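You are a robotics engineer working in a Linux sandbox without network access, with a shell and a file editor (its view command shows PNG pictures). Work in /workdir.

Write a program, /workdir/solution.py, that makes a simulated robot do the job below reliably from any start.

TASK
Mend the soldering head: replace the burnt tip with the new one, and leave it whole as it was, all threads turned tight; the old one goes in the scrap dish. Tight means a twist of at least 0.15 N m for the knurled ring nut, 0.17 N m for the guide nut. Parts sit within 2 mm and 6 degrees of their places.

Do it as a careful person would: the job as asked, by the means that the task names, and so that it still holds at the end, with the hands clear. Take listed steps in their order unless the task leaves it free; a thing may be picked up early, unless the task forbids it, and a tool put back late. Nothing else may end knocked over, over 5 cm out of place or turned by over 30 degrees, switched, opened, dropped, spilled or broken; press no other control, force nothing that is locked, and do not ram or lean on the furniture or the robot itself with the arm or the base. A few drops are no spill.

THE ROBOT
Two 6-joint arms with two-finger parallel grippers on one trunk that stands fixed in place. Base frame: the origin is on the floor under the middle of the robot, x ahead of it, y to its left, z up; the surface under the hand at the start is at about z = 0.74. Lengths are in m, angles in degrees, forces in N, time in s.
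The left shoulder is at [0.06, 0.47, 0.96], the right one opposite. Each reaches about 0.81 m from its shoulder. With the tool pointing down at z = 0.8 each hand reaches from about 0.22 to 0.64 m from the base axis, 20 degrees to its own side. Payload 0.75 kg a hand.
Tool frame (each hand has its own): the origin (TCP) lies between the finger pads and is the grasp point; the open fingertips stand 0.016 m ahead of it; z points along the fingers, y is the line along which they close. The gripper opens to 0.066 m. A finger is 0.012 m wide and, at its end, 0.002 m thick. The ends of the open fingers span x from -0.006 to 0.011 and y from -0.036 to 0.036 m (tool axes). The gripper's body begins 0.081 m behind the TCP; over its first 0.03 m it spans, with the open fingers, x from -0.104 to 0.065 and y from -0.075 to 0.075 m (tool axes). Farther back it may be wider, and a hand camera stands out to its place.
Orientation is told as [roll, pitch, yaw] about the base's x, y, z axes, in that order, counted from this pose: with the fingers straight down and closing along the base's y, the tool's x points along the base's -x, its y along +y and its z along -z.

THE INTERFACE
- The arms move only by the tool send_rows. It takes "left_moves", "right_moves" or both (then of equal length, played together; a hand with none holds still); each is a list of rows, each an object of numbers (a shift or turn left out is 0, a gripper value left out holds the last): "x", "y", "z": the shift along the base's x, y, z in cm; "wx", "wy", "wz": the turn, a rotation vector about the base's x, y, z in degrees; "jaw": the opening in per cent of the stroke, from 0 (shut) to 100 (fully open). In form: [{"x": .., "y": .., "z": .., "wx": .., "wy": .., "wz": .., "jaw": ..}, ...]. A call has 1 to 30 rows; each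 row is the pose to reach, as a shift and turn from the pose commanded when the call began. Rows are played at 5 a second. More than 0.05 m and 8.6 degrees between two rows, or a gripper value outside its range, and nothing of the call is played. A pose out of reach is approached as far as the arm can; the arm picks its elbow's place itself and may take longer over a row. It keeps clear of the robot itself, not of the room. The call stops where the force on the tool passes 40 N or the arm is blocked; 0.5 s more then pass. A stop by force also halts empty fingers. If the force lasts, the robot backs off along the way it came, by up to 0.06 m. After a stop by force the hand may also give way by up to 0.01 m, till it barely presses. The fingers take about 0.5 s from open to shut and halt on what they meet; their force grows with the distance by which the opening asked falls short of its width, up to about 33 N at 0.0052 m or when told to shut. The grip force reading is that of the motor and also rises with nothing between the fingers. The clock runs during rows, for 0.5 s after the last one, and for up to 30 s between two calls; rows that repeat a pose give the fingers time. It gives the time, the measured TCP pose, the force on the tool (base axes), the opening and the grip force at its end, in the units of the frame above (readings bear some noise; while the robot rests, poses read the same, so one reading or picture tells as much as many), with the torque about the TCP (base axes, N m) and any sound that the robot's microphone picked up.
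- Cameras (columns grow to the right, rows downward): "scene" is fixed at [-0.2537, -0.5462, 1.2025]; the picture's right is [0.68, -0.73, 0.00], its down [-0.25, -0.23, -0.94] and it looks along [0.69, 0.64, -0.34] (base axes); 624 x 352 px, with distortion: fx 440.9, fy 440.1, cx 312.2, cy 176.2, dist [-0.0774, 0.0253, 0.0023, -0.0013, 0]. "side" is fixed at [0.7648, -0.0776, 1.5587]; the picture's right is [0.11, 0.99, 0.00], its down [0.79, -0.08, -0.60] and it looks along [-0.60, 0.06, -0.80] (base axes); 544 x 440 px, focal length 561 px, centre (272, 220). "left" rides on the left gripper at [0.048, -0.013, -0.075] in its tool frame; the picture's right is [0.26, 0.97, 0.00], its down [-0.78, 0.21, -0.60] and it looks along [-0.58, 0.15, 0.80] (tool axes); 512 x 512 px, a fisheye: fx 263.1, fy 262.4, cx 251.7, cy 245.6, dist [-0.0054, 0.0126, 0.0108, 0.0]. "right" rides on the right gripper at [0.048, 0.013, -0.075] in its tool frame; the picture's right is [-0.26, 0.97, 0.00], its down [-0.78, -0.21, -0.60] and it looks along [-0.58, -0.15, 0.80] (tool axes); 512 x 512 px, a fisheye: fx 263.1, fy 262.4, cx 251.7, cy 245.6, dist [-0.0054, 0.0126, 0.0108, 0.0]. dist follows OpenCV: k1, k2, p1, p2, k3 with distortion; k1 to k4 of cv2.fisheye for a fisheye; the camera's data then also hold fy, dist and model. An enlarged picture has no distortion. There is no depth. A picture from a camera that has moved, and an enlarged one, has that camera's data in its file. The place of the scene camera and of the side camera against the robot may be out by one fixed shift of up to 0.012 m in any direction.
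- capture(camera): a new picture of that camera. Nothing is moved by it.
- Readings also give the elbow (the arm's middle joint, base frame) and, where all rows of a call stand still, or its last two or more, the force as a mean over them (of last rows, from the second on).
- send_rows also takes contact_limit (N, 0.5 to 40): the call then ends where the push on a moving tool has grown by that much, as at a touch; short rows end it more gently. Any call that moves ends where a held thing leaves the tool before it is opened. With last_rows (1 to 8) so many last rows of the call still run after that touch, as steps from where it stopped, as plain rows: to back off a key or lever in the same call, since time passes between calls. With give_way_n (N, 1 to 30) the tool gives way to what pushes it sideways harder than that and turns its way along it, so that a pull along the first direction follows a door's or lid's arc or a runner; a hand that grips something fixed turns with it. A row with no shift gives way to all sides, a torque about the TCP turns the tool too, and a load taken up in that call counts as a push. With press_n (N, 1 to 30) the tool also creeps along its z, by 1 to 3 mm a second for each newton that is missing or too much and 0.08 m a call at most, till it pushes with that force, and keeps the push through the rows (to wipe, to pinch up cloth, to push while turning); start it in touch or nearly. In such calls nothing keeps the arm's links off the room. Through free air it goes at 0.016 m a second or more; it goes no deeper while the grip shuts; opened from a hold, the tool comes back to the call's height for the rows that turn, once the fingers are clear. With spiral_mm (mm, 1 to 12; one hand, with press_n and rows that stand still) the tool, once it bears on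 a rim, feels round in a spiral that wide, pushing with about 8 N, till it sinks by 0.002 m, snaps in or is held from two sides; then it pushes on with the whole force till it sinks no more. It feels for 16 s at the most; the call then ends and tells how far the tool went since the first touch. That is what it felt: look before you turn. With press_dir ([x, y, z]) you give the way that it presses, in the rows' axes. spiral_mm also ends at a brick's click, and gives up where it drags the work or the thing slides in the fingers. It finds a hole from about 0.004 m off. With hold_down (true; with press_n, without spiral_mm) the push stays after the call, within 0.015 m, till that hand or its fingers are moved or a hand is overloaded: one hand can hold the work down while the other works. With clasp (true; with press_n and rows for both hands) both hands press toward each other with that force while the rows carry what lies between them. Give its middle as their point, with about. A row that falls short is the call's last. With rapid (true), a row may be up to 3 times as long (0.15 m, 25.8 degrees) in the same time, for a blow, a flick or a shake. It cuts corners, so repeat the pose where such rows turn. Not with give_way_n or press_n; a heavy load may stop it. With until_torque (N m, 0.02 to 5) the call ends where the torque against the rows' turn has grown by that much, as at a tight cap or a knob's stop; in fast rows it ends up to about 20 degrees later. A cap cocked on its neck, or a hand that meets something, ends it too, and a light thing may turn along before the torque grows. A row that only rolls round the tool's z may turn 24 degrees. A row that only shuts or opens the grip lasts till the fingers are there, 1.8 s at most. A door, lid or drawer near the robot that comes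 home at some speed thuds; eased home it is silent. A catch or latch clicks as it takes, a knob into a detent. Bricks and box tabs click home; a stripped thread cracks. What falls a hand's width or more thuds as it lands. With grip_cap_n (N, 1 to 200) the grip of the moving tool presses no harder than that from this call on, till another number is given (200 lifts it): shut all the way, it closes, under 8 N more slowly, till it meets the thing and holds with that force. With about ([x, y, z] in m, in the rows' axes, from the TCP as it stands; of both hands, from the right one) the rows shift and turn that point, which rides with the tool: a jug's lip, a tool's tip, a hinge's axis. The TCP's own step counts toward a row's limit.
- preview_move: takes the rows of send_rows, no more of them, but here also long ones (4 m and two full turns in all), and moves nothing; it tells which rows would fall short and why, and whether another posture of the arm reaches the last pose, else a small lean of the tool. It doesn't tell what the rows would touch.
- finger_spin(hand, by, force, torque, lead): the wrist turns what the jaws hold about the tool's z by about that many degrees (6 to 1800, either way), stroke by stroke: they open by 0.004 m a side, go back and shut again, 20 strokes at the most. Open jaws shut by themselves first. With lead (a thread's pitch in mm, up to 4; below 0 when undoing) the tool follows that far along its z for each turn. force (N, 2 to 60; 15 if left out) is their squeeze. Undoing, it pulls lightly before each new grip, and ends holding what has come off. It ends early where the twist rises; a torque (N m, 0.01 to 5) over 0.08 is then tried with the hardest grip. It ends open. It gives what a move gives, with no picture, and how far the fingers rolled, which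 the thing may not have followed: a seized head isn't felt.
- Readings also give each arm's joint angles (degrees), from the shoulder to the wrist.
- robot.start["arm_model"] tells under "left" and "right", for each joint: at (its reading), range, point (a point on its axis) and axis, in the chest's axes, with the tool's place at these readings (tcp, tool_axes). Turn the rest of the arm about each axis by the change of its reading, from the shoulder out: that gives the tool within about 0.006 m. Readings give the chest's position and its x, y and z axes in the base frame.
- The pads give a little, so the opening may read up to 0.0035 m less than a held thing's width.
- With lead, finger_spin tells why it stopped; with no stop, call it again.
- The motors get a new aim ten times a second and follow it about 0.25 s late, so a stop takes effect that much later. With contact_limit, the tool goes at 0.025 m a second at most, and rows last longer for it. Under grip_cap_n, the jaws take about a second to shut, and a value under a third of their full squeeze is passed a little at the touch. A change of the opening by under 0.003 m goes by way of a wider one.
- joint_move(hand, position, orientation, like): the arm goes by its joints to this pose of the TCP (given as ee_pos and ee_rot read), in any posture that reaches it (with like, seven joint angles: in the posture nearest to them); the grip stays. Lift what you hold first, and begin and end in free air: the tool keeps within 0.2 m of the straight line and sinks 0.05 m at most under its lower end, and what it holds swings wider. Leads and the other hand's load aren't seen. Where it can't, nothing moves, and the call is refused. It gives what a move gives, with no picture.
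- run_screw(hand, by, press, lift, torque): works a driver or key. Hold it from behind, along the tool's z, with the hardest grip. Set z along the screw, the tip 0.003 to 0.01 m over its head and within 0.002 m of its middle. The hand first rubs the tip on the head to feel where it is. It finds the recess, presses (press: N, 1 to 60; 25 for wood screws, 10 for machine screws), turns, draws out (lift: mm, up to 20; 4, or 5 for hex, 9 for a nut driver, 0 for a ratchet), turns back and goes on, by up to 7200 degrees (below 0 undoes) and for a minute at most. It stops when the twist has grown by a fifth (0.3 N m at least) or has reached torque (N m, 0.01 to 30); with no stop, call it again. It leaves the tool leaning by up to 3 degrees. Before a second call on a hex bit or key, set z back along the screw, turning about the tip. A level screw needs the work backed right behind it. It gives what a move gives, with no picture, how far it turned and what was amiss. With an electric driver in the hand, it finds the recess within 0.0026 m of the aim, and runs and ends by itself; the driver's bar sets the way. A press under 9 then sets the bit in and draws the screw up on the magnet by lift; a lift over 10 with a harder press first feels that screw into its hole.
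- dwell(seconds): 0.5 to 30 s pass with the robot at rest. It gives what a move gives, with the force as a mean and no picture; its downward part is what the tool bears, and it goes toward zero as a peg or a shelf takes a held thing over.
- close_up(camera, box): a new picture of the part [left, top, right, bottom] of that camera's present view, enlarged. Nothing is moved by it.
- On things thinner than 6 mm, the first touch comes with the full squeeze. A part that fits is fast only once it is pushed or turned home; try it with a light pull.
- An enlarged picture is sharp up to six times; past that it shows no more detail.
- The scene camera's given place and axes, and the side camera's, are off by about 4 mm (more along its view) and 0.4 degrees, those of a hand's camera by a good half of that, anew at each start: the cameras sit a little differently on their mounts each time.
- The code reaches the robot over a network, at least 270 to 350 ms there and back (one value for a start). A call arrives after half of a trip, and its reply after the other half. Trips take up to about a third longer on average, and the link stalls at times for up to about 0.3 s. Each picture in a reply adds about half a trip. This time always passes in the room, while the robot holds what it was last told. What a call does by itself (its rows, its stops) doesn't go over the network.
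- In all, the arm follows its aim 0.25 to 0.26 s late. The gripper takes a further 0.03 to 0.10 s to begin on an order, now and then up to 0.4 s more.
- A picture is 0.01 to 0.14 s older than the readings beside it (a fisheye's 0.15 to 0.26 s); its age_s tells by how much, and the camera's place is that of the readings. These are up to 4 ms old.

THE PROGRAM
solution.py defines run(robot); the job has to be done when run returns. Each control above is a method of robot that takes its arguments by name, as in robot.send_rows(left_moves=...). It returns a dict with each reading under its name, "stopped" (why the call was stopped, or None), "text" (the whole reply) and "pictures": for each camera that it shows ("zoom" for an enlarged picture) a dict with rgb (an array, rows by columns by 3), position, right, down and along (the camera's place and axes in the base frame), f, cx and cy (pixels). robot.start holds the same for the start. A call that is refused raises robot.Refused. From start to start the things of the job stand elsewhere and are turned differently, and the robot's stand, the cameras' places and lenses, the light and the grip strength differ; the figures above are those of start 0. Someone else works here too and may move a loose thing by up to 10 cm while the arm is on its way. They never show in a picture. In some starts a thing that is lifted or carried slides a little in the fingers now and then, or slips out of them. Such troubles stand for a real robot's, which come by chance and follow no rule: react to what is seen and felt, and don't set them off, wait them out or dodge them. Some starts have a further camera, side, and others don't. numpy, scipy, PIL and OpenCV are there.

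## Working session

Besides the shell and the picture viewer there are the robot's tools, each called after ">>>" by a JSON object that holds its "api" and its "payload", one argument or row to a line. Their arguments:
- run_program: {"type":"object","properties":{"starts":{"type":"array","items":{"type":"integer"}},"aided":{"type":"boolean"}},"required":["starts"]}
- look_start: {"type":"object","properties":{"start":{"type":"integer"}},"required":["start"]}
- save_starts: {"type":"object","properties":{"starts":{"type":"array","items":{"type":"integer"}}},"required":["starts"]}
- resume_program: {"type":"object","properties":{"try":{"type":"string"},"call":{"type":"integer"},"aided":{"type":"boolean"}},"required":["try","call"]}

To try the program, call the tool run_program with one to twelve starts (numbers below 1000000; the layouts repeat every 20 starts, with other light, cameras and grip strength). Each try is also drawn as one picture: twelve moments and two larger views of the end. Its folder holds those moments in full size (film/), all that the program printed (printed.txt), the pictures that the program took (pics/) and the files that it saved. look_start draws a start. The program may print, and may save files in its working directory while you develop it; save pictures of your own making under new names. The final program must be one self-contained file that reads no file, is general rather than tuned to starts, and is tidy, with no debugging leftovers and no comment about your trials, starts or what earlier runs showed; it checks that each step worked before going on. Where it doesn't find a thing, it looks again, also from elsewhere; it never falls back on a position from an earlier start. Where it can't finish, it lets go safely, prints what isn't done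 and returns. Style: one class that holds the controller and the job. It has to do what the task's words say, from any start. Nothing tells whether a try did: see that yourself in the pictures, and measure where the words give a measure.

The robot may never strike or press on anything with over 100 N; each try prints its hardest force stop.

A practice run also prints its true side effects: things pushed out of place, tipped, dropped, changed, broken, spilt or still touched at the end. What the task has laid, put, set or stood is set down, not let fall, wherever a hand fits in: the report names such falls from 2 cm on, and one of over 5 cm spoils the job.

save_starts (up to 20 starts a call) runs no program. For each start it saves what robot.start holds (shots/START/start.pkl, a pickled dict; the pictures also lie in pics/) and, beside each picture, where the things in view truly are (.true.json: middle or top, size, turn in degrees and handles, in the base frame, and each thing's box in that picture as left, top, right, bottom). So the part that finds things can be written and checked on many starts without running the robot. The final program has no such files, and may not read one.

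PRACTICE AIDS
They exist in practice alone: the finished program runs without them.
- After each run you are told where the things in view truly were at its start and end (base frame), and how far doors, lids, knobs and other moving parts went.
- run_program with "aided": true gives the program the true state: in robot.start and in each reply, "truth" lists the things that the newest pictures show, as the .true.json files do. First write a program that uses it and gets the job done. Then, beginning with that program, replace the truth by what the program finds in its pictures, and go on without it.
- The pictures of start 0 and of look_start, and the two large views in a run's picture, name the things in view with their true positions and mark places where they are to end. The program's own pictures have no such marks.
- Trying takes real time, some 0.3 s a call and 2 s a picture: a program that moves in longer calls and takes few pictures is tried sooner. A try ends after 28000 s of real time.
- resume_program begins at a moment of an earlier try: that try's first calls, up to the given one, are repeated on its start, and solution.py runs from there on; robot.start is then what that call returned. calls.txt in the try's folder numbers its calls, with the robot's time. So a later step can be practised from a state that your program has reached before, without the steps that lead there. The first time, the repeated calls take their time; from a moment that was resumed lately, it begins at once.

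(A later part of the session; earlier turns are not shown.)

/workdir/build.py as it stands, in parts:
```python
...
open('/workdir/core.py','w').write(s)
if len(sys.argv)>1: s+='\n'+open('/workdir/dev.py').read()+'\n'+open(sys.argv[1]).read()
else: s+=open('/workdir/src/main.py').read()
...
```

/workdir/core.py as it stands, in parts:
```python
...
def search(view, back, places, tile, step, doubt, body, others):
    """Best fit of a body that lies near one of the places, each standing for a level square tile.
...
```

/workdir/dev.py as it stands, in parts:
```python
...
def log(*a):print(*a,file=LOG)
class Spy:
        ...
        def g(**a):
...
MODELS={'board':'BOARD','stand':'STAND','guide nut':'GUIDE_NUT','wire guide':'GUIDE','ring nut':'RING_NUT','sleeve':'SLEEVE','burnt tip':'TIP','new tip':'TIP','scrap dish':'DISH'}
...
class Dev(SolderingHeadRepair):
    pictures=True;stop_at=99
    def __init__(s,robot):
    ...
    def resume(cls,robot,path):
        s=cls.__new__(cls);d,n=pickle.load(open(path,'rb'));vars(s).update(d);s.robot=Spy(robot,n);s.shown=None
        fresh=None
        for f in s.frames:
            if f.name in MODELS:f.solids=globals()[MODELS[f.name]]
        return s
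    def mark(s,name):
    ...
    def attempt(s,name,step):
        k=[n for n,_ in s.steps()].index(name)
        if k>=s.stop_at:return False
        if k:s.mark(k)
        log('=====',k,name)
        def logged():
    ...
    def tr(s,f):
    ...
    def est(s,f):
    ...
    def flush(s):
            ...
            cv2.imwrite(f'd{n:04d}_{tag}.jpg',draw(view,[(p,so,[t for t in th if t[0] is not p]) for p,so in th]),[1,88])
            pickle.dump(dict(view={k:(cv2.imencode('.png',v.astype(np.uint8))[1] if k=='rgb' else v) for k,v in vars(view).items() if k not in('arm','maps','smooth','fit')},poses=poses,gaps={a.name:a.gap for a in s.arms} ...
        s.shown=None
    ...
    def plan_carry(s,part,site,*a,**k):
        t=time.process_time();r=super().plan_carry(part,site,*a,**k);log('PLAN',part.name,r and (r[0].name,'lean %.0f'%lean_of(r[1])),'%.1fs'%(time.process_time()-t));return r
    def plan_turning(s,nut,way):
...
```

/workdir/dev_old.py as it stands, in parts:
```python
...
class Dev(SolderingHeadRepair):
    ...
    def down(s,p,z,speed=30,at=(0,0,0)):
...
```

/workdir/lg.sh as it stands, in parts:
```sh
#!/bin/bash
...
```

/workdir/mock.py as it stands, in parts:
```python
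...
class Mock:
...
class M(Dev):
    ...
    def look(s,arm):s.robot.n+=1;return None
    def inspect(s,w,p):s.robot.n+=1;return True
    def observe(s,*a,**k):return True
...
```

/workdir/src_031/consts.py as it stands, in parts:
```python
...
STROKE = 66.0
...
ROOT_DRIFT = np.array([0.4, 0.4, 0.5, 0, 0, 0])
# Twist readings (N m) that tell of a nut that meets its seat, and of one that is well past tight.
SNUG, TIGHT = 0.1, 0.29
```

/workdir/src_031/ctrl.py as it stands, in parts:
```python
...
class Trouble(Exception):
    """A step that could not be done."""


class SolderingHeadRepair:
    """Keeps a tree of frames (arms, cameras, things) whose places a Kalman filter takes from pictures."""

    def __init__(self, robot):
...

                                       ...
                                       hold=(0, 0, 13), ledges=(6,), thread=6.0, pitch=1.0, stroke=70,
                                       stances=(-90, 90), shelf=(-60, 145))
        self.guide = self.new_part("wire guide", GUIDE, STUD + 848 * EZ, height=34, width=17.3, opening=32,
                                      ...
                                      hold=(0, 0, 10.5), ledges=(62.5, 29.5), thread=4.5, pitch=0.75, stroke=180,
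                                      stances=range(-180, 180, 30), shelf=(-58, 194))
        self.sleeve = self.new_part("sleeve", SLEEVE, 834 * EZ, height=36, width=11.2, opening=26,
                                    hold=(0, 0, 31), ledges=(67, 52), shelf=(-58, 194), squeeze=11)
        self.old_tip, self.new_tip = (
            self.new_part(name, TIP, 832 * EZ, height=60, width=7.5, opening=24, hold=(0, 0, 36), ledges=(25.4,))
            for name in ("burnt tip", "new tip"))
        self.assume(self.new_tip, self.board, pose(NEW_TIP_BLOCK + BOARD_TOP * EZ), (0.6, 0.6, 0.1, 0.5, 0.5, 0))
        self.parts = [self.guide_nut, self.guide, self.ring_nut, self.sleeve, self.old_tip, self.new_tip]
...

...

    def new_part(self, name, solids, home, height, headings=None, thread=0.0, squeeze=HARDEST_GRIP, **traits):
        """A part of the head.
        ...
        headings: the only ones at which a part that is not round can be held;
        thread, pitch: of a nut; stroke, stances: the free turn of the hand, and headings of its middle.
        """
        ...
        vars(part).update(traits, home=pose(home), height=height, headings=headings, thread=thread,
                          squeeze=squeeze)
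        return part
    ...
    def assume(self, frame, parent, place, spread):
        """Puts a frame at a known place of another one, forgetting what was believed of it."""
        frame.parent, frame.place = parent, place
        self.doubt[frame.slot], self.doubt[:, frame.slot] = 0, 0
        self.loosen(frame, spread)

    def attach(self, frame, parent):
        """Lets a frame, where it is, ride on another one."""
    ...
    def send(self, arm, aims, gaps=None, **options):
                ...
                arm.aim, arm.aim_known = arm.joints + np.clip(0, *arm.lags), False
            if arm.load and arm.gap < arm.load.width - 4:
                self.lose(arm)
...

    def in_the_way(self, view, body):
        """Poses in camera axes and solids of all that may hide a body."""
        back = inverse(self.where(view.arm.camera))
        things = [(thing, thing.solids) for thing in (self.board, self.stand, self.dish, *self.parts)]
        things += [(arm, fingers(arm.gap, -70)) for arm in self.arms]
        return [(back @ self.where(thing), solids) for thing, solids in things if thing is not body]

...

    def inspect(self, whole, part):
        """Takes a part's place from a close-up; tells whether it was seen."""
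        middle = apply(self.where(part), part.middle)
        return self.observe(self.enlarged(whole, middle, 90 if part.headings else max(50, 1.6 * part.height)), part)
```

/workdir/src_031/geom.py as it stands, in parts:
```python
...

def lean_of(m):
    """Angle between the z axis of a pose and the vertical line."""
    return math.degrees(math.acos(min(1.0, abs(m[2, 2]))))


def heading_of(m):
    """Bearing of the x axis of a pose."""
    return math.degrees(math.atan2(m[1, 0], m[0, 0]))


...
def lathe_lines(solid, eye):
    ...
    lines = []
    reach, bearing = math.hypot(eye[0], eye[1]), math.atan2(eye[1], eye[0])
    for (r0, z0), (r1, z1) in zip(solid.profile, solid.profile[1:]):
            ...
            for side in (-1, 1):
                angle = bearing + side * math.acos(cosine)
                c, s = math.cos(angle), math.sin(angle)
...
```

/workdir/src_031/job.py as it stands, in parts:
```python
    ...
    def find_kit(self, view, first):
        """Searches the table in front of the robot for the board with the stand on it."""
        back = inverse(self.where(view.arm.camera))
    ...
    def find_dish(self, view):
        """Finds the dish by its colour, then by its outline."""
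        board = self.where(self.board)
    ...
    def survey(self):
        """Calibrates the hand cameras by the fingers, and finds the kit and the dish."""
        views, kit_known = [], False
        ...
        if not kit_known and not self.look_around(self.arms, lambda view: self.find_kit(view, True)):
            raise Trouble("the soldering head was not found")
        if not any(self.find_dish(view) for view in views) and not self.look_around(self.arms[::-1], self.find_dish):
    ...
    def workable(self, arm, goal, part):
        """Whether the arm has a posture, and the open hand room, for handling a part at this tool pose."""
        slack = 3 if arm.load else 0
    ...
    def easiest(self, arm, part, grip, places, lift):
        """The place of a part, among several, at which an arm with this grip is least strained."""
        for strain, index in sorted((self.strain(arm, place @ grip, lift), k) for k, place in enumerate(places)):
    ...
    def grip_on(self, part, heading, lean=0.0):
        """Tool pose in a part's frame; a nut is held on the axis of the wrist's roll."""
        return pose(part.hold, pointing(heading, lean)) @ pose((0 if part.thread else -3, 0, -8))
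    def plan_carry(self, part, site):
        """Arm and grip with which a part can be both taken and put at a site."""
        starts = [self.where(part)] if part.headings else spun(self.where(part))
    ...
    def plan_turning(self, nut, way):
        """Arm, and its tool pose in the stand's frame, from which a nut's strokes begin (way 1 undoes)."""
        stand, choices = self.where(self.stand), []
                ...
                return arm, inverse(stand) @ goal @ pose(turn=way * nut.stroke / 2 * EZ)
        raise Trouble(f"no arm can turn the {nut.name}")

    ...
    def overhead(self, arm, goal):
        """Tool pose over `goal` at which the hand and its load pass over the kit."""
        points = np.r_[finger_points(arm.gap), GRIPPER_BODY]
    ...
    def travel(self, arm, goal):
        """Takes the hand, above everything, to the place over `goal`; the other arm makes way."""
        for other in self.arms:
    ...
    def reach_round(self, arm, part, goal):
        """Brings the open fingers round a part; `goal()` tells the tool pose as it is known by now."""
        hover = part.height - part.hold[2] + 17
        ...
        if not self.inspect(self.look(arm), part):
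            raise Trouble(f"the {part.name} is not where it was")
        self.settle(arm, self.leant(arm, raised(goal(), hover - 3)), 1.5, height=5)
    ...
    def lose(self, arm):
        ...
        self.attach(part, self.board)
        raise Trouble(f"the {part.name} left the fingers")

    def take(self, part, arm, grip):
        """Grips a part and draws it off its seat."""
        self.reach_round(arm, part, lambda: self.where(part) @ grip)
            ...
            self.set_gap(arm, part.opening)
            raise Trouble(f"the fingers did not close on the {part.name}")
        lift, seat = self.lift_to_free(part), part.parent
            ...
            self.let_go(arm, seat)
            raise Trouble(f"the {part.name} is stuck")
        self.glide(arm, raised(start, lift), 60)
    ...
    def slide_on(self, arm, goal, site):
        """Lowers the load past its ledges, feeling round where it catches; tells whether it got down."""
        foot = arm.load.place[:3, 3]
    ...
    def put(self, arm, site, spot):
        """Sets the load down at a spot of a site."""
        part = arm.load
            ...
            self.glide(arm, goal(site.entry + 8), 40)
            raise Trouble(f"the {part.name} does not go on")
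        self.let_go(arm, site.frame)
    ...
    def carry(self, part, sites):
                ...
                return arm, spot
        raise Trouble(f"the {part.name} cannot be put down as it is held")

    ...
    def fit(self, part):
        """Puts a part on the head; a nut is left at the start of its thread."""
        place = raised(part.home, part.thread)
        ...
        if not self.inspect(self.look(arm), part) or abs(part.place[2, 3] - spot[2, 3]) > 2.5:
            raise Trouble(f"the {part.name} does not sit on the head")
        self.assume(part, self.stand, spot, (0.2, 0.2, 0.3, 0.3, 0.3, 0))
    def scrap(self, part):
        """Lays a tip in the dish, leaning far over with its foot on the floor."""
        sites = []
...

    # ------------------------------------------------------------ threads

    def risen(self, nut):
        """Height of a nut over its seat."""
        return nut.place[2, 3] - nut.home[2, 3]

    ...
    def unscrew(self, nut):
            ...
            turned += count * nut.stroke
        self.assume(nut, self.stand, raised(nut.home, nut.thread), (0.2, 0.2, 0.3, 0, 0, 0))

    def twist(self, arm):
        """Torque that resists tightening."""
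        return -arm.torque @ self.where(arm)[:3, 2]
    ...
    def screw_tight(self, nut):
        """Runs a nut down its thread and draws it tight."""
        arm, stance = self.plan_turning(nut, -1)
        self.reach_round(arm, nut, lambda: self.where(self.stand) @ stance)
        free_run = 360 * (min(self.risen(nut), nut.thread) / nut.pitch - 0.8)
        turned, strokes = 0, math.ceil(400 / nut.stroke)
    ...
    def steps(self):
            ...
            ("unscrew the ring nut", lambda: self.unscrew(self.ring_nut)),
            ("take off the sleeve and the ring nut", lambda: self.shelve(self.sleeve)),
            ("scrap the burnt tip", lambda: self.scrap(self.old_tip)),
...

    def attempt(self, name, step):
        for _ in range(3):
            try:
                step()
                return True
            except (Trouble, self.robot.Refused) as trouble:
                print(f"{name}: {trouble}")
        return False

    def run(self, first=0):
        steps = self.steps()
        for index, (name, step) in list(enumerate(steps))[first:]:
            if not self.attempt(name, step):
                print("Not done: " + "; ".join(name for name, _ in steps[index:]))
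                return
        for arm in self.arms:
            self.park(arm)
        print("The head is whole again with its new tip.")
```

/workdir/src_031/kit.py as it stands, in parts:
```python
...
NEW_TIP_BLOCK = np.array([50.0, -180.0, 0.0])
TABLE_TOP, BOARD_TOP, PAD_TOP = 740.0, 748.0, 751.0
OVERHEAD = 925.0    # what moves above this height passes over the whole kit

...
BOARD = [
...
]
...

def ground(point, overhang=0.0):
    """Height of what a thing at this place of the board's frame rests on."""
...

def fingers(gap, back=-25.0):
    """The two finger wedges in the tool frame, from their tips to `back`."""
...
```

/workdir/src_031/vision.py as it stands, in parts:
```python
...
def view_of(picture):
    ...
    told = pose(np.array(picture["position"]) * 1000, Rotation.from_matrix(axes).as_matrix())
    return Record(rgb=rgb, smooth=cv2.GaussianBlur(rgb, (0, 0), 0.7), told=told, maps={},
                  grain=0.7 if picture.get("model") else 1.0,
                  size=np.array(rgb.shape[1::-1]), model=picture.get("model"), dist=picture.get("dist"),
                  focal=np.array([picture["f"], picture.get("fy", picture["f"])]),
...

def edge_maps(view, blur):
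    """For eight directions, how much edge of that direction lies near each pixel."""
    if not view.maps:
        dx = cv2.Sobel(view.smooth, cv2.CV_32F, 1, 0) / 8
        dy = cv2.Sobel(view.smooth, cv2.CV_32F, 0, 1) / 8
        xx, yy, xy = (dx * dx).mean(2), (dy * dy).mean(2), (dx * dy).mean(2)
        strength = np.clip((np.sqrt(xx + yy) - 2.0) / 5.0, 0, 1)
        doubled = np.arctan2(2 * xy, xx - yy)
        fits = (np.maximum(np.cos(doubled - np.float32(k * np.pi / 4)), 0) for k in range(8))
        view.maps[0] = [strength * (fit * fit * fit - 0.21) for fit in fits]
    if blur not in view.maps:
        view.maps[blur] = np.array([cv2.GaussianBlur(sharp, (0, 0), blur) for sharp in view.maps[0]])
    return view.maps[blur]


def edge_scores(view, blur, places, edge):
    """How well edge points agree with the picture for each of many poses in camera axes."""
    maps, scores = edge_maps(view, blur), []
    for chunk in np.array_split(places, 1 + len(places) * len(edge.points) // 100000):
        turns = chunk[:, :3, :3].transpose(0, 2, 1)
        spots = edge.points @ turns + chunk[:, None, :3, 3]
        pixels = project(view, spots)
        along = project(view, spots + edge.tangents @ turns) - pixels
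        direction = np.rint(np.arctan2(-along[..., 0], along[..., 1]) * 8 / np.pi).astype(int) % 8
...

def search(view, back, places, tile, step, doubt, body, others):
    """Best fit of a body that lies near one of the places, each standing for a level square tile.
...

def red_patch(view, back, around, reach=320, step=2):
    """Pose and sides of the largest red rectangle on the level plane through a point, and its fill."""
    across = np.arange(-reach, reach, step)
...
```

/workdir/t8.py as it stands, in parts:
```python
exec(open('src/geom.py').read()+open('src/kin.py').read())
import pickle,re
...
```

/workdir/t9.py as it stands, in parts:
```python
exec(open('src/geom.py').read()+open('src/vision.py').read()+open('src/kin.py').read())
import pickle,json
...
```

```bash
cd /workdir; for s in 0 6 22 30 31 35 38; do echo "== $s"; for k in 9 12; do ./lg.sh 031 $s $k $k | grep twist | awk '{printf "%s ", $3} END {print ""}' | rev | cut -c1-170 | rev; done; done; grep -h "obs .z" runs/031_start*/log.txt | grep -v "obs .z \(left\|right\)" | awk '{ok=($0 ~ / ok /); split($0,a,"ag "); split(a[2],b," "); name=$4" "$5; sub(/ (ok|NO)$/,"",name); n[name]++; if(!ok)f[name]++; if(ok && b[1]<0.55) l[name]++} END{for(k in n)print k,n[k],"fail",f[k],"low",l[k]}'; grep -h "obs .z.* NO " runs/031_start{0,6,21,22,30,31,35,38}/log.txt | cut -c1-200
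```

```text
== 0
== 6
== 22
== 30
== 31
== 35
== 38
burnt tip 21 fail  low 
ring nut 116 fail  low 6
new tip 27 fail  low 
guide nut 192 fail  low 3
wire guide 60 fail 2 low 
sleeve 60 fail 4 low bash: rev: command not found
bash: rev: command not found
bash: rev: command not found
bash: rev: command not found
bash: rev: command not found
bash: rev: command not found
bash: rev: command not found
bash: rev: command not found
bash: rev: command not found
bash: rev: command not found
bash: rev: command not found
bash: rev: command not found
bash: rev: command not found
bash: rev: command not found
bash: rev: command not found
bash: rev: command not found
bash: rev: command not found
bash: rev: command not found
bash: rev: command not found
bash: rev: command not found
bash: rev: command not found
bash: rev: command not found
bash: rev: command not found
bash: rev: command not found
bash: rev: command not found
bash: rev: command not found
bash: rev: command not found
bash: rev: command not found
```

```bash
cd /workdir; cat > tw.py <<'E'
import sys,re,glob
for f in sorted(glob.glob(f'runs/{sys.argv[1]}_start*/log.txt')):
    k=0;T={9:[],12:[]};g=[]
    for l in open(f):
        if l.startswith('====='):k=int(l.split()[1])
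        if ' twist ' in l and k in T and 'roll' in l:T[k].append(l.split()[2][:-1])
        m=re.search(r'gap (2[2-5]|17)\.\d F.* g (\d\d\.\d)',l)
        if m:g.append(float(m[2]))
    print(f[5:-8],'grip',max(g or [0]));[print('    ',k,' '.join(T[k][-14:])) for k in T if T[k]]
E
python tw.py 031
```

```text
031_start0 grip 33.5
     9 0.02 0.02 0.14 0.00 0.22 0.13 0.09 0.25 0.31 0.48
     12 -0.05 0.03 0.03 0.02 0.05 0.06 0.15 0.14 0.04 0.19 0.19 0.26 0.30 0.35
031_start21 grip 34.2
     9 0.03 0.01 0.13 0.28 0.30
031_start22 grip 33.7
     9 0.04 0.06 0.13 0.23 0.13 0.12 0.29 0.38
     12 0.02 0.02 0.06 0.04 0.05 0.05 0.30 0.31
031_start23 grip 33.4
031_start25 grip 33.4
031_start27 grip 33.8
031_start28 grip 33.5
031_start30 grip 33.4
     9 0.02 0.03 0.00 0.29 0.43
     12 0.05 0.02 0.02 0.02 0.04 0.06 0.07 0.15 0.14 0.19 0.31 0.32
031_start31 grip 33.8
     9 0.00 0.05 0.17 0.14 0.19 0.30 0.31
     12 0.01 0.04 0.06 0.03 0.06 0.13 0.18 0.22 0.26 0.29 0.39
031_start35 grip 34.0
     9 0.06 0.01 0.04 0.22 0.09 0.33 0.57
     12 0.00 0.07 0.06 0.07 0.03 0.09 0.23 0.17 0.12 0.06 0.19 0.32 0.35
031_start38 grip 33.6
     9 0.05 0.02 0.21 0.28 0.25 0.44
     12 -0.00 0.02 0.04 0.08 0.07 0.02 0.22 0.24 0.32 0.28
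031_start6 grip 33.6
     9 0.02 0.04 0.11 0.05 0.38 0.50
     12 0.06 0.05 0.06 0.02 0.05 0.05 0.13 0.16 0.19 0.27 0.34
```

```bash
cd /workdir; python - <<'E'
import re
def sub(path,a,b,cnt=1):
    s=open(path).read();assert s.count(a)>=1,(path,a);open(path,'w').write(s.replace(a,b) if cnt==0 else s.replace(a,b,cnt))
# ---- vision
s=open('src/vision.py').read()
i,j=s.index('def edge_maps'),s.index('def edge_scores')
s=s[:i]+'''def edge_maps(view, blur):
    """For eight directions, how much edge of that direction lies near each pixel."""
    if not view.maps:
        dx = cv2.Sobel(view.smooth, cv2.CV_32F, 1, 0) / 8
        dy = cv2.Sobel(view.smooth, cv2.CV_32F, 0, 1) / 8
        xx, yy, xy = (dx * dx).mean(2), (dy * dy).mean(2), (dx * dy).mean(2)
        strength = np.clip((np.sqrt(xx + yy) - 2.0) / 5.0, 0, 1) * view.of_interest
        doubled = np.arctan2(2 * xy, xx - yy)
        fits = (np.maximum(np.cos(doubled - np.float32(k * np.pi / 4)), 0) for k in range(8))
        view.maps[0] = [strength * (fit * fit * fit - 0.21) for fit in fits]
    if blur not in view.maps:
        view.maps[blur] = np.array([cv2.GaussianBlur(sharp, (0, 0), blur) for sharp in view.maps[0]])
    return view.maps[blur]


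def overlook(view, things):
    """Keeps the outlines of known things, (pose, solids) pairs, out of a view's edge maps."""
    for place, solids in things:
        for u, v in outline(view, place, solids, things, 3).pixels:
            cv2.circle(view.of_interest, (round(u), round(v)), 3, 0, -1)


'''+s[j:]
i,j=s.index('def search('),s.index('def red_patch')
s=s[:i]+'''def search(view, back, places, tile, step, spread, body, others):
    """Fits, the best first, of a body that lies near one of the places, each standing for a level square tile.

    `back` leads from the axes of the places, in which the body's `spread` is told, to those of the camera.
    """
    across = np.arange(-tile / 2, tile / 2, step) + step / 2
    shifts = np.array([back @ pose(shift) for shift in lattice(across, across)])
    found = []
    for place in places:
        edge = outline(view, back @ place, body.solids, others, 6)
        if len(edge.points) > 10:
            few = thinned(edge)
            scores = edge_scores(view, 3, shifts @ place, few) * math.sqrt(len(edge.points)) / len(few.points)
            into = adjoint(pose(turn=place[:3, :3].T))
            found.append((scores.max(), shifts[scores.argmax()] @ place, into @ np.diag(np.square(spread)) @ into.T))
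    found.sort(key=lambda candidate: -candidate[0])
    fits = [track(view, place, doubt, body, others) for _, place, doubt in found[:8]]
    return sorted(fits, key=lambda fit: -fit.agreement * fit.points ** 0.25)


'''+s[j:]
s=s.replace('''told=told, maps={},
''','''told=told, maps={},
                  of_interest=np.ones(rgb.shape[:2], np.uint8),
''').replace("through a point, and its fill.","through a point.")
open('src/vision.py','w').write(s)
# ---- geom
sub('src/geom.py','''def heading_of(m):
    """Bearing of the x axis of a pose."""
    return math.degrees(math.atan2(m[1, 0], m[0, 0]))
''','''def tilt_of(m):
    """Angle between the z axis of a pose and straight up."""
    return math.degrees(math.acos(np.clip(m[2, 2], -1, 1)))


def bearing(v):
    return math.degrees(math.atan2(v[1], v[0]))


def heading_of(m):
    return bearing(m[:3, 0])
''')
sub('src/geom.py','''def lean_of(m):
    """Angle between the z axis of a pose and the vertical line."""
    return math.degrees(math.acos(min(1.0, abs(m[2, 2]))))
''','''def lean_of(m):
    """Angle between the z axis of a pose and straight down."""
    return 180 - tilt_of(m)
''')
sub('src/geom.py','math.acos(np.clip(m[2, 2], -1, 1))','math.acos(max(-1.0, min(m[2, 2], 1.0)))')
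sub('src/geom.py','''    reach, bearing = math.hypot(eye[0], eye[1]), math.atan2(eye[1], eye[0])''','''    reach, facing = math.hypot(eye[0], eye[1]), math.atan2(eye[1], eye[0])''')
sub('src/geom.py','angle = bearing + side','angle = facing + side')
# ---- kit
s=open('src/kit.py').read()
i,j=s.index('def ground('),s.index('def fingers(')
s=s[:i]+'''def resting(spot, floor, heading, rest):
    """Pose of a part on a level floor; `rest` is the tilt of its axis and the height of its origin."""
    return pose((spot[0], spot[1], floor + rest[1]), heading * EZ) @ pose(turn=rest[0] * EY)


'''+s[j:]
s=s.replace('''TABLE_TOP, BOARD_TOP, PAD_TOP = 740.0, 748.0, 751.0
''','''TABLE_TOP, BOARD_TOP = 740.0, 748.0
NEW_TIP_SEAT = pose(NEW_TIP_BLOCK + BOARD_TOP * EZ)
SPARE_SHELVES = ((60, 215), (75, 115), (-28, 125), (-60, -215), (0, -245))
''')
open('src/kit.py','w').write(s)
sub('src/consts.py','''# Twist readings''','''# Leans of the hand against a part's axis with which the part is fitted.
LEANS = (0, 3, 6, 10, 15, 20, 25, 30, 35, -3, -6, -15, -25, -35)
# Twist readings''')
# ---- ctrl
sub('src/ctrl.py','''    """A step that could not be done."""
''','''    """A step that could not be done; `missing` is a thing that has to be found before the next try."""

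    def __init__(self, text, missing=None):
        super().__init__(text)
        self.missing = missing
''')
sub('src/ctrl.py','''stances=(-90, 90), shelf=(-60, 145))''','''stances=(-90, 90), shelf=(-60, 145), falls=((90, 12.5), (180, 14)))''')
sub('src/ctrl.py','''stances=range(-180, 180, 30), shelf=(-58, 194))''','''stances=range(-180, 180, 30), shelf=(-58, 194), falls=((90, 13), (180, 16.5)))''')
sub('src/ctrl.py','''ledges=(67, 52), shelf=(-58, 194), squeeze=11)''','''ledges=(67, 52), shelf=(-58, 194), falls=((94, 13),), squeeze=11)''')
sub('src/ctrl.py','''hold=(0, 0, 36), ledges=(25.4,))''','''hold=(0, 0, 36), ledges=(25.4,),
                          shelf=SPARE_SHELVES[0], falls=((92, 6.1),))''')
sub('src/ctrl.py','pose(NEW_TIP_BLOCK + BOARD_TOP * EZ)','NEW_TIP_SEAT')
sub('src/ctrl.py','headings=None, thread=0.0, squeeze=HARDEST_GRIP, **traits','headings=None, thread=0.0, falls=(), squeeze=HARDEST_GRIP, **traits')
sub('src/ctrl.py','''        thread, pitch: of a nut;''','''        falls: the ways in which it rests when it has fallen over;
        thread, pitch: of a nut;''')
sub('src/ctrl.py','''                          squeeze=squeeze)''','''                          falls=falls, squeeze=squeeze)''')
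sub('src/ctrl.py','''        self.loosen(frame, spread)

    def attach''','''        self.loosen(frame, spread, self.where(frame) @ pose(frame.middle, place[:3, :3].T))

    def attach''')
sub('src/ctrl.py','''Puts a frame at a known place of another one, forgetting what was believed of it.''','''Puts a frame at a place of another one, in whose axes the spread is told; what was believed is forgotten.''')
sub('src/ctrl.py','''            if arm.load and arm.gap < arm.load.width - 4:''','''            if arm.load and (arm.gap < arm.load.width - 4 or "left the tool" in (stop or "")):''')
sub('src/ctrl.py','''        things = [(thing, thing.solids) for thing in (self.board, self.stand, self.dish, *self.parts)]
        things += [(arm, fingers(arm.gap, -70)) for arm in self.arms]
        return [(back @ self.where(thing), solids) for thing, solids in things if thing is not body]''','''        things = [(thing, thing.solids) for thing in (self.board, self.stand, self.dish, *self.parts)]
        things += [(arm, fingers(arm.gap, -70)) for arm in self.arms]
        return [(back @ self.where(thing), solids) for thing, solids in things if thing not in bodies]''')
sub('src/ctrl.py','''    def in_the_way(self, view, body):
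        """Poses in camera axes and solids of all that may hide a body."""''','''    def in_the_way(self, view, *bodies):
        """Poses in camera axes and solids of all that may hide these bodies."""''')
sub('src/ctrl.py','''    def inspect(self, whole, part):
        """Takes a part's place from a close-up; tells whether it was seen."""
        middle = apply(self.where(part), part.middle)
        return self.observe(self.enlarged(whole, middle, 90 if part.headings else max(50, 1.6 * part.height)), part)''','''    def inspect(self, whole, part, least=0.45):
        """Takes a part's place from a close-up; tells whether it was seen."""
        middle, size = apply(self.where(part), part.middle), 90 if part.headings else max(50, 1.6 * part.height)
        return self.observe(self.enlarged(whole, middle, size), part, least=least)''')
E
cat > /tmp/jobhead.py <<'E'

    # ------------------------------------------------------------ finding things

    def find_kit(self, view, first):
        """Searches the table in front of the robot for the board with the stand on it."""
        back = inverse(self.where(view.arm.camera))
        kit = Record(solids=BOARD + STAND, middle=self.board.middle)
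        places = [pose(at, heading * EZ) for at in lattice((300, 400, 500), range(-100, 301, 100))
                  for heading in range(-8, 9, 4)]
        fits = search(view, back, places, 100, 6, (6.0, 6, 6, 3, 3, 2), kit,
                      [(back @ self.where(view.arm), fingers(view.arm.gap, -70))])
        if not fits or fits[0].agreement < 0.48 or fits[0].points < 300:
            return False
        if first:
            found = inverse(back) @ fits[0].place
            level = pose(apply(found, kit.middle) * [1, 1, 0], heading_of(found) * EZ)
            self.assume(self.board, None, level, (30, 30, 2, 0, 0, 6))
        return self.observe(view, self.stand, fits[0].place) and self.observe(view, self.board)

    def find_dish(self, view):
        """Finds the dish by its colour, then by its outline."""
        board = self.where(self.board)
        patch = red_patch(view, inverse(self.where(view.arm.camera)) @ board, np.array([0, -150, BOARD_TOP + 14]))
        if patch is None or not (88 < patch.sides[0] < 125 and 62 < patch.sides[1] < 95):
            return False
        on_board = clearance(patch.place[None, :3, 3] - 18 * EZ, BOARD[:1])[0] < 15
        level = raised(patch.place, (BOARD_TOP if on_board else TABLE_TOP) - patch.place[2, 3])
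        self.assume(self.dish, self.board, level, (5, 5, 0.3, 0.3, 0.3, 4))
        self.observe(view, self.dish)
        return True

    def floor_under(self, spot):
        """Height of what a small thing would rest on at this spot of the board's frame."""
        column = lattice([spot[0]], [spot[1]], np.arange(TABLE_TOP, 762.1, 0.2))
        floors = (np.eye(4), BOARD), (self.stand.place, STAND[:1]), (self.dish.place, DISH[:1])
        inside = [clearance(apply(inverse(place), column), solids) < 0.05 for place, solids in floors]
        return column[np.any(inside, axis=0), 2].max(initial=TABLE_TOP)

    def with_rider(self, part):
        """A part, and the ring nut if that rides on it."""
        return [each for each in self.parts if part in (each, each.parent)]

    def expect(self, part, parent, place, spread):
        """Takes a part to be at a place; a ring nut that rides on it has sunk onto the floor or its thread."""
        self.assume(part, parent, place, spread)
        for nut in self.parts:
            if nut.parent is part:
                on_thread = inverse(part.home) @ raised(nut.home, nut.thread)
                self.assume(nut, part, on_thread if parent is self.stand else np.eye(4), (0.3, 0.3, 0.5, 0.5, 0.5, 0))

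    def find_seated(self, whole, part):
        """Looks for a part at the places where it can be caught upright."""
        seats = [(self.stand, raised(part.home, lift)) for lift in (part.thread, *part.ledges)]
        if part is self.new_tip:
            seats.append((self.board, NEW_TIP_SEAT))
        if part is self.old_tip:
            seats.append((self.sleeve.parent, self.sleeve.place))
        for parent, place in seats:
            self.expect(part, parent, place, (0.7, 0.7, 1.5, 3, 3, 6 if part.headings else 0))
            if self.inspect(whole, part, CERTAIN):
                return True
        return False

    def find_fallen(self, whole, part, around):
        """Searches a square of the floor, around a spot of the board's frame, for a part at rest."""
        view = self.enlarged(whole, apply(self.where(self.board), around), 230)
        back, bodies = inverse(self.where(view.arm.camera)) @ self.where(self.board), self.with_rider(part)
        others = self.in_the_way(view, *bodies)
        overlook(view, others)
        places, tiles = [], (-45, -15, 15, 45)
        for spot in around + lattice(tiles, tiles):
            floor = self.floor_under(spot)
            places += [resting(spot, floor, heading, rest) for rest in (UPRIGHT, *part.falls)
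                       for heading in (range(0, 360, 9) if rest[0] % 180 or part.headings else (0,))]
        body = Record(solids=[solid for each in bodies for solid in each.solids], middle=part.middle)
        for fit in search(view, back, places, 30, 2, (2, 2, 1.5, 1.5, 1.5, 4), body, others)[:3]:
            place = inverse(back) @ fit.place
            if fit.agreement > 0.4 and self.room_for(part, apply(place, part.middle), self.parts) > 3:
                self.expect(part, self.board, place, (1.5, 1.5, 1, 1, 1, 2))
                if self.inspect(whole, part, CERTAIN):
                    return True
        return False

    def find_part(self, whole, part):
        """Searches a view for a part, from under the hand outward."""
        under = apply(inverse(self.where(self.board)), self.where(whole.arm)[:3, 3]) * [1, 1, 0] + BOARD_TOP * EZ
        squares = sorted(lattice((-120, 0, 120), (-120, 0, 120)), key=np.linalg.norm)
        return self.find_seated(whole, part) or any(self.find_fallen(whole, part, under + shift) for shift in squares)

    def look_around(self, point, found):
        """Takes a hand to a point, and to places about it, till `found(arm)` is true."""
        for shift in ((0, 0, 0), (-30, -140, 0), (-30, 140, 0), (-110, 0, 0), (70, -70, 0), (70, 70, 0), (0, -260, 0)):
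            choices = []
            for arm in [arm for arm in self.arms if arm.load] or self.arms:
                outward = bearing(point + shift - arm.chain.points[0])
                goal = self.leant(arm, self.overhead(arm, pose(point + shift, pointing(outward))))
                if lean_of(goal) < 30 and self.joints_for(arm, goal) is not None:
                    choices.append((self.strain(arm, goal) + 0.5 * arm.parked, arm, goal))
            if choices:
                _, arm, goal = min(choices, key=lambda choice: choice[0])
                self.travel(arm, goal)
                if not arm.load:
                    self.set_gap(arm, STROKE)
                if found(arm):
                    return True
        return False

    def find_again(self, thing):
        """Looks for the dish or a part, beginning over the place where it was last known to be."""
        find = self.find_dish if thing is self.dish else lambda view: self.find_part(view, thing)
        parent, place = thing.parent, thing.place
        if not self.look_around(apply(self.where(thing), thing.middle), lambda arm: find(self.look(arm))):
            self.assume(thing, parent, place, (3, 3, 3, 3, 3, 3))
            raise Trouble(f"the {thing.name} was not found", thing)

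    def survey(self):
        """Calibrates the hand cameras by the fingers, and finds the kit and the dish."""
        views, over_table = [], np.array([380.0, 20, 1010])
        for arm in self.arms:
            view = self.noted(arm, self.robot.start["pictures"][arm.name])
            self.observe(self.enlarged(view, apply(self.where(arm), (5, 0, 5)), 98), arm)
            if self.find_kit(view, not views):
                views.insert(0, view)
        if not views and not self.look_around(over_table, lambda arm: self.find_kit(self.picture(arm), True)):
            raise Trouble("the soldering head was not found")
        if not any(self.find_dish(view) for view in views):
            self.dish.place = pose((0, -210, TABLE_TOP))
            self.find_again(self.dish)

    # ------------------------------------------------------------ choosing arms, grips and places

    def strain(self, arm, goal, lift=0.0, spare=0.0):
        """How awkward a tool pose is for an arm; infinite if it, or a lift from it, leaves no reach to spare."""
        reach = self.wrist_from_shoulder(arm, goal)
        stretch = max(np.linalg.norm(reach), np.linalg.norm(reach + lift * EZ))
        if stretch > LONGEST_REACH - spare or lean_of(goal) > 66:
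            return math.inf
        roll = wrap(heading_of(goal) + 180 - bearing(reach))
        return (roll / 120) ** 2 + lean_of(goal) / 6 + max(stretch - 540, 0) / 100

    def workable(self, arm, goal, part):
        """Whether the arm has a posture, and the open hand room, for handling a part at this tool pose."""
        slack = 3 if arm.load else 0
        things = [(self.where(thing), thing.solids) for thing in (self.board, self.stand, self.dish, *self.parts)
                  if thing not in self.with_rider(part)] + [(self.where(self.board), SURROUNDINGS)]
        for points, beside, below in ((GRIPPER_BODY, 12, 6), (finger_points(part.opening), 3, 0)):
            points = apply(raised(goal, beside - below), points)
            if any(clearance(apply(inverse(place), points), solids).min() < beside - slack for place, solids in things):
                return False
        return self.joints_for(arm, goal) is not None

    def easiest(self, arm, part, grip, places, lift, spare=0.0):
        """The place of a part, among several, at which an arm with this grip is least strained."""
        strains = [self.strain(arm, place @ grip, lift, spare) for place in places]
        for index in np.argsort(strains):
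            if strains[index] < math.inf and self.workable(arm, places[index] @ grip, part):
                return places[index]
        return None

    def grip_on(self, part, heading, lean=0.0):
        """Tool pose in a part's frame; a nut is held on the axis of the wrist's roll."""
        return pose(part.hold, pointing(heading, lean)) @ pose((0 if part.thread else -3, 0, -8))

    def clear_of_floor(self, part, starts, grip):
        """A grip on a part that lies low, raised so that the fingertips stay off the floor."""
        start = min(starts, key=lambda place: lean_of(place @ grip))
        floor = self.floor_under(apply(part.place, part.hold)) + self.where(self.board)[2, 3]
        lowest = apply(start @ grip, finger_points(part.opening))[:, 2].min()
        return inverse(start) @ raised(start @ grip, max(floor + 1 - lowest, 0))

    def plan_carry(self, part, site):
        """Arm and grip with which a part can be both taken and put at a site."""
        starts = [self.where(part)] if part.headings else spun(self.where(part))
        spots = [self.where(site.frame) @ place for place in site.places]
        fallen = tilt_of(self.where(part)) > 25
        leans = range(-180, 180, 5) if fallen and site.frame is not self.stand else LEANS
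        grips = [self.grip_on(part, heading, lean) for heading in part.headings or (0,) for lean in leans]
        if fallen:
            grips = [self.clear_of_floor(part, starts, grip) for grip in grips]
        ends = (starts, part.ledges[0] + 8), (spots, site.entry + 8)
        choices = [(sum(min(self.strain(arm, place @ grip, lift, 4) for place in places) for places, lift in ends),
                    arm, grip) for arm in self.arms for grip in grips]
        for strain, arm, grip in sorted(choices, key=lambda choice: choice[0]):
            start = self.easiest(arm, part, grip, *ends[0], 4) if strain < math.inf else None
            if start is not None and self.easiest(arm, part, grip, *ends[1], 4) is not None:
                self.spin(part, start)
                return arm, grip
        return None

    def plan_turning(self, nut, way):
        """Arm, and its tool pose in the stand's frame, from which a nut's strokes begin (way 1 undoes)."""
        stand, choices = self.where(self.stand), []
        for arm in self.arms:
            for stance in nut.stances:
                goal = self.leant(arm, stand @ nut.home @ self.grip_on(nut, stance))
                choices.append((self.strain(arm, goal), arm, goal))
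        for _, arm, goal in sorted(choices, key=lambda choice: choice[0]):
            joints = self.joints_for(arm, goal)
            if joints is not None and abs(joints[5]) + nut.stroke / 2 < 168 and lean_of(goal) < 10:
                return arm, inverse(stand) @ goal @ pose(turn=way * nut.stroke / 2 * EZ)
        raise Trouble(f"no arm can turn the {nut.name}")

    def room_for(self, part, point, things=None):
        """Distance from a point of the board's frame to the nearest thing besides a part."""
        point = apply(self.where(self.board), [point])
        return min(clearance(apply(inverse(self.where(thing)), point), thing.solids)[0]
                   for thing in things or (self.stand, self.dish, *self.parts) if thing not in self.with_rider(part))

    def shelves(self, part, rest=UPRIGHT, headings=range(0, 360, 15)):
        """Sites on the board, a part's own first, that are free for it to be set down at."""
        sites = []
        for spot in dict.fromkeys((part.shelf, *SPARE_SHELVES)):
            floor = self.floor_under(spot)
            if self.room_for(part, (*spot, floor + 5)) > (18 if rest is UPRIGHT else 10 + part.height / 2):
                places = [resting(spot, floor, heading, rest) for heading in ((0,) if part.headings else headings)]
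                if rest is not UPRIGHT:
                    places = [turned for place in places for turned in spun(place @ pose(-part.middle), (0, 180))]
                sites.append(Record(frame=self.board, places=places, ledges=(), across=2.0, play=5,
                                    entry=9 * (len(self.with_rider(part)) - 1)))
        return sites

    def stopovers(self, part):
        """Where a part can wait for a new grip: upright, else lying with its top toward the robot, else anyhow."""
        lying = [self.shelves(part, rest, headings) for rest in part.falls[:1]
                 for headings in (range(120, 241, 15), range(0, 360, 15))]
        return sum(lying, self.shelves(part))

    # ------------------------------------------------------------ getting there

    def overhead(self, arm, goal):
        """Tool pose over `goal` at which the hand and its load pass over the kit."""
        points = np.r_[finger_points(arm.gap), GRIPPER_BODY]
        if arm.load:
            points = np.r_[points, apply(arm.load.place, lattice((-12, 12), (-12, 12), (-9, arm.load.height)))]
        return raised(goal, max(OVERHEAD - apply(goal, points)[:, 2].min(), 0))

    def rise(self, arm):
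        self.regain_aim(arm)
        above = self.overhead(arm, self.where(arm))
        if above[2, 3] > self.where(arm)[2, 3] + 6:
            self.glide(arm, above, 130)

    def park(self, arm):
        if not arm.parked:
            self.rise(arm)
            self.swing_to(arm, PARKED)
            arm.parked = True

    def travel(self, arm, goal):
        """Takes the hand, above everything, to the place over `goal`; the other arm makes way."""
        for other in self.arms:
            if other is not arm:
                self.park(other)
        arm.parked = False
        self.rise(arm)
        self.sweep(arm, self.overhead(arm, goal))

    def reach_round(self, arm, part, goal):
        """Brings the open fingers round a part; `goal()` tells the tool pose as it is known by now."""
        hover = part.height - part.hold[2] + 17
        self.travel(arm, goal())
        self.look(arm)
        self.glide(arm, raised(goal(), hover), 130, part.opening)
        if not self.inspect(self.look(arm), part):
            raise Trouble(f"the {part.name} is not where it was", part)
        self.settle(arm, self.leant(arm, raised(goal(), hover - 3)), 1.5, height=5)
        self.glide(arm, goal(), 40)
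        self.settle(arm, goal(), 0.6)

    # ------------------------------------------------------------ carrying

    def lose(self, arm):
        part, arm.load = arm.load, None
        self.attach(part, self.board)
        raise Trouble(f"the {part.name} left the fingers", part)

    def take(self, part, arm, grip):
        """Grips a part and draws it off its seat."""
        self.reach_round(arm, part, lambda: self.where(part) @ grip)
        self.set_gap(arm, 0, part.squeeze)
        if abs(arm.gap - part.width) > 2:
            self.set_gap(arm, part.opening)
            raise Trouble(f"the fingers did not close on the {part.name}", part)
        seat = part.parent
        self.attach(part, arm)
        self.loosen(part, (0.4, 0.4, 0.4, 1, 1.5, 1), self.where(arm) @ pose(8 * EZ))
        arm.load, start = part, self.where(arm)
        if self.ring_nut.parent is part:
            self.assume(self.ring_nut, part, inverse(part.home) @ self.ring_nut.home, (0.2, 0.2, 0.2, 1.5, 1.5, 0))
        self.glide(arm, raised(start, 12), 30)
        if arm.force[2] < -7:
            self.glide(arm, start, 30, free=False)
            self.let_go(arm, seat)
            raise Trouble(f"the {part.name} is stuck")
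        self.glide(arm, raised(start, max(part.ledges[0] + 8, 22)), 60)

    def let_go(self, arm, support):
        part, arm.load = arm.load, None
        self.attach(part, support)
        self.set_gap(arm, part.opening)

    def look_at(self, arm, site):
        """Looks at the kit, and makes sure of the dish if that is the site."""
        view = self.look(arm)
        if site.frame is self.dish and not self.observe(view, self.dish, least=0.35) and view.fit.points > 30:
            raise Trouble("the scrap dish is not where it was", self.dish)
        return view

    def line_up(self, arm, goal, site):
        """Holds the load at `goal()`, by pictures of both the load and the site."""
        part = arm.load
        for _ in range(3):
            self.loosen(part, (0.3, 0.05, 1.0, 0.2, 1.5, 0.2), self.where(arm) @ pose(8 * EZ))
            whole = self.look_at(arm, site)
            if not self.inspect(whole, part):
                self.loosen(part, (3, 0.3, 5, 1, 8, 1), self.where(arm) @ pose(8 * EZ))
                self.inspect(whole, part)
            far = self.miss(arm, goal(), part.place[:3, 3])
            self.settle(arm, goal(), site.across, part.place[:3, 3])
            if np.linalg.norm(far[:2]) < 5 and np.linalg.norm(far[3:]) < 3:
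                return

    def slide_on(self, arm, goal, site):
        """Lowers the load past its ledges, feeling round where it catches; tells whether it got down."""
        foot = arm.load.place[:3, 3]
        height = lambda: -self.miss(arm, goal(0), foot)[2]
        for ledge in site.ledges:
            if height() > ledge - 2.5:
                self.glide(arm, goal(max(ledge - 7, -1.5)), 25, free=False)
            if height() > ledge - 2.5:
                self.send(arm, [arm.aim] * 3, press_n=4, spiral_mm=3, press_dir=[0, 0, -1])
                self.loosen(self.stand, (0.5, 0.5, 0, 0, 0, 0.3))
            if height() > ledge - 2.5:
                return False
        for depth in (1.5, 2.5):
            if height() > 0.8:
                self.glide(arm, goal(-depth), 35, free=False)
        return height() < site.play

    def put(self, arm, site, spot):
        """Sets the load down at a spot of a site."""
        part = arm.load
        goal = lambda lift: raised(self.where(site.frame) @ spot, lift) @ inverse(part.place)
        self.travel(arm, goal(site.entry + 10))
        self.look_at(arm, site)
        self.glide(arm, goal(site.entry + 10), 130)
        self.line_up(arm, lambda: goal(site.entry + 4), site)
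        if not self.slide_on(arm, goal, site):
            self.glide(arm, goal(site.entry + 8), 40)
            raise Trouble(f"the {part.name} does not go on")
        self.let_go(arm, self.stand if site.frame is self.stand else self.board)
        self.glide(arm, raised(self.where(arm), 35), 60)

    def see_resting(self, arm, part):
        """Makes sure that a part which was set down on a floor has come to rest there."""
        foot, floor = part.place[:3, 3], self.floor_under(apply(part.place, part.middle))
        if tilt_of(part.place) < 15 or not part.falls:
            place = resting(foot, floor, heading_of(part.place), UPRIGHT)
            self.expect(part, self.board, place, (1.5, 1.5, 0.5, 0.5, 0.5, 1.5 if part.headings else 0))
        else:
            place = resting(foot, floor, bearing(part.place[:3, 2]), part.falls[0])
            self.expect(part, self.board, place, (4, 4, 1, 1.5, 1.5, 8))
        whole = self.look(arm)
        for each in self.with_rider(part)[::-1]:
            if not self.inspect(whole, each):
                raise Trouble(f"the {each.name} is not seen where it was set down", each)

    def carry(self, part, wanted):
        """Brings a part to the first site that it can reach, if need be by stopovers; tells the arm."""
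        for _ in range(5):
            sites = wanted + self.stopovers(part)
            if part.parent not in self.arms:
                plan = next(filter(None, (self.plan_carry(part, site) for site in sites)), None)
                if plan is None:
                    raise Trouble(f"no arm can take the {part.name}")
                self.take(part, *plan)
            arm = part.parent
            for index, site in enumerate(sites):
                spots = [self.where(site.frame) @ place for place in site.places]
                spot = self.easiest(arm, part, inverse(part.place), spots, site.entry + 4)
                if spot is not None:
                    break
            else:
                raise Trouble(f"the {part.name} cannot be put down as it is held")
            self.put(arm, site, inverse(self.where(site.frame)) @ spot)
            if site.frame is not self.stand:
                self.see_resting(arm, part)
            if index < len(wanted):
                return arm
        raise Trouble(f"no grip on the {part.name} serves")

    def stands_aside(self, part):
        return part.parent is self.board and tilt_of(part.place) < 10 and \
            self.room_for(part, apply(part.place, 5 * EZ)) > 12

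    def shelve(self, part):
        """Stands a part on the board, out of the way."""
        if not self.stands_aside(part):
            self.carry(part, self.shelves(part))

    def bare_tip(self):
        """Takes the sleeve off; should the tip come along inside, it is bared where the two were set down."""
        self.shelve(self.sleeve)
        tip, arm = self.old_tip, next(arm for arm in self.arms if not arm.parked)
        parent, place = tip.parent, tip.place
        self.assume(tip, self.board, self.sleeve.place, (0.4, 0.4, 1, 1, 1, 0))
        if self.inspect(self.look(arm), tip, CERTAIN):
            raise Trouble("the burnt tip came along in the sleeve")
        self.assume(tip, parent, place, (0.2, 0.2, 0.1, 0, 0, 0) if parent is self.stand else (2, 2, 0.3, 0.5, 0.5, 0))

    def in_dish(self, part):
        middle = apply(inverse(self.where(self.dish)) @ self.where(part), part.middle)
        return part.parent is self.board and (np.abs(middle) < (47, 32, 25)).all()

    def scrap(self, part):
        """Lays a tip in the dish, leaning far over with its foot on the floor."""
        self.shelve(self.sleeve)
        sites = []
        for tilt, askew in ((60, 45), (45, 60), (45, 90), (30, 90)):
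            lying = pose((-22, 0, 2 + 6.1 * math.sin(math.radians(tilt))), tilt * EY)
            places = [pose(turn=turn * EZ) @ lying @ pose(turn=side * EZ) for side in (0, 180) for end in (0, 180)
                      for turn in range(end - askew, end + askew + 1, 15)]
            sites.append(Record(frame=self.dish, places=places, ledges=(), across=3.0, entry=16, play=9))
        if not self.in_dish(part):
            self.carry(part, sites)
        if not self.in_dish(part):
            raise Trouble(f"the {part.name} is not in the dish")

    def seated(self, part):
        return part.parent is self.stand and self.risen(part) < part.thread + 2.5

    def fit(self, part):
        """Puts a part on the head; a nut is left at the start of its thread."""
        place = raised(part.home, part.thread)
        if not self.seated(part):
            site = Record(frame=self.stand, places=[place] if part.headings else spun(place), ledges=part.ledges,
                          across=1.0 if part is self.sleeve else 0.45, entry=part.ledges[0], play=2.5)
            arm = self.carry(part, [site])
            self.expect(part, self.stand, place, (0.3, 0.3, 2.0, 0.7, 0.7, 0.5 if part.headings else 0))
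            self.loosen(self.stand, (0.5, 0.5, 0, 0, 0, 0.3))
            if not (self.inspect(self.look(arm), part) and self.seated(part)):
                raise Trouble(f"the {part.name} does not sit on the head", part)
        self.expect(part, self.stand, place, (0.2, 0.2, 0.3, 0.3, 0.3, 0))
        if self.ring_nut.parent is part:
            self.attach(self.ring_nut, self.stand)

E
python - <<'E'
s=open('/workdir/src/job.py').read()
t=s[s.index('    # ------------------------------------------------------------ threads'):]
t=t.replace('''    def risen(self, nut):
        """Height of a nut over its seat."""
        return nut.place[2, 3] - nut.home[2, 3]''','''    def risen(self, part):
        """Height of a part on the head over its seat."""
        return part.place[2, 3] - part.home[2, 3]''')
t=t.replace('''        self.assume(nut, self.stand, raised(nut.home, nut.thread), (0.2, 0.2, 0.3, 0, 0, 0))
''','''        self.assume(nut, self.stand, raised(nut.home, nut.thread), (0.2, 0.2, 0.3, 0, 0, 0))
        if nut is self.ring_nut:
            self.attach(nut, self.sleeve)
''')
t=t.replace('''        """Runs a nut down its thread and draws it tight."""
''','''        """Runs a nut down its thread and draws it tight."""
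        if not self.seated(nut):
            self.fit(nut)
''')
t=t.replace('lambda: self.shelve(self.sleeve)','self.bare_tip')
t=t[:t.index('    def attempt(')]+'''    def attempt(self, name, step):
        """Tries a step several times, first finding again whatever went missing."""
        missing, searches = None, 0
        for _ in range(6):
            try:
                if missing:
                    searches += 1
                    self.find_again(missing)
                missing, searches = None, 0
                step()
                return True
            except (Trouble, self.robot.Refused) as trouble:
                print(f"{name}: {trouble}")
                missing = getattr(trouble, "missing", None) or missing
                if searches > 1:
                    break
        return False

    def withdraw(self):
        """Sets down whatever is still held, and takes both hands away from the work."""
        for arm in self.arms:
            if arm.load and not self.attempt(f"set down the {arm.load.name}", lambda part=arm.load: self.shelve(part)):
                self.attempt("lower the hand", lambda: self.lower_load(arm))
        for arm in self.arms:
            self.attempt("take the hand away", lambda: self.park(arm))

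    def lower_load(self, arm):
        """Lets go of a load as soon as it touches whatever is under it."""
        if arm.load:
            self.regain_aim(arm)
            rows = [{"z": -1.0 * step} for step in range(1, 26)]
            self.sense(self.robot.send_rows(**{f"{arm.name}_moves": rows}, contact_limit=8))
            arm.aim, arm.aim_known = arm.joints, False
            self.let_go(arm, self.board)

    def run(self):
        undone = []
        for name, step in self.steps():
            tip_astray = undone == ["scrap the burnt tip"] and self.old_tip.parent is self.board
            if (undone and not tip_astray) or not self.attempt(name, step):
                undone.append(name)
        self.withdraw()
        print("Not done: " + "; ".join(undone) if undone else "The head is whole again with its new tip.")
'''
open('/workdir/src/job.py','w').write(open('/tmp/jobhead.py').read()+t)
s=open('/workdir/src/kit.py').read()
s=s.replace('SPARE_SHELVES =','UPRIGHT = (0, 0)\nSPARE_SHELVES =');open('/workdir/src/kit.py','w').write(s)
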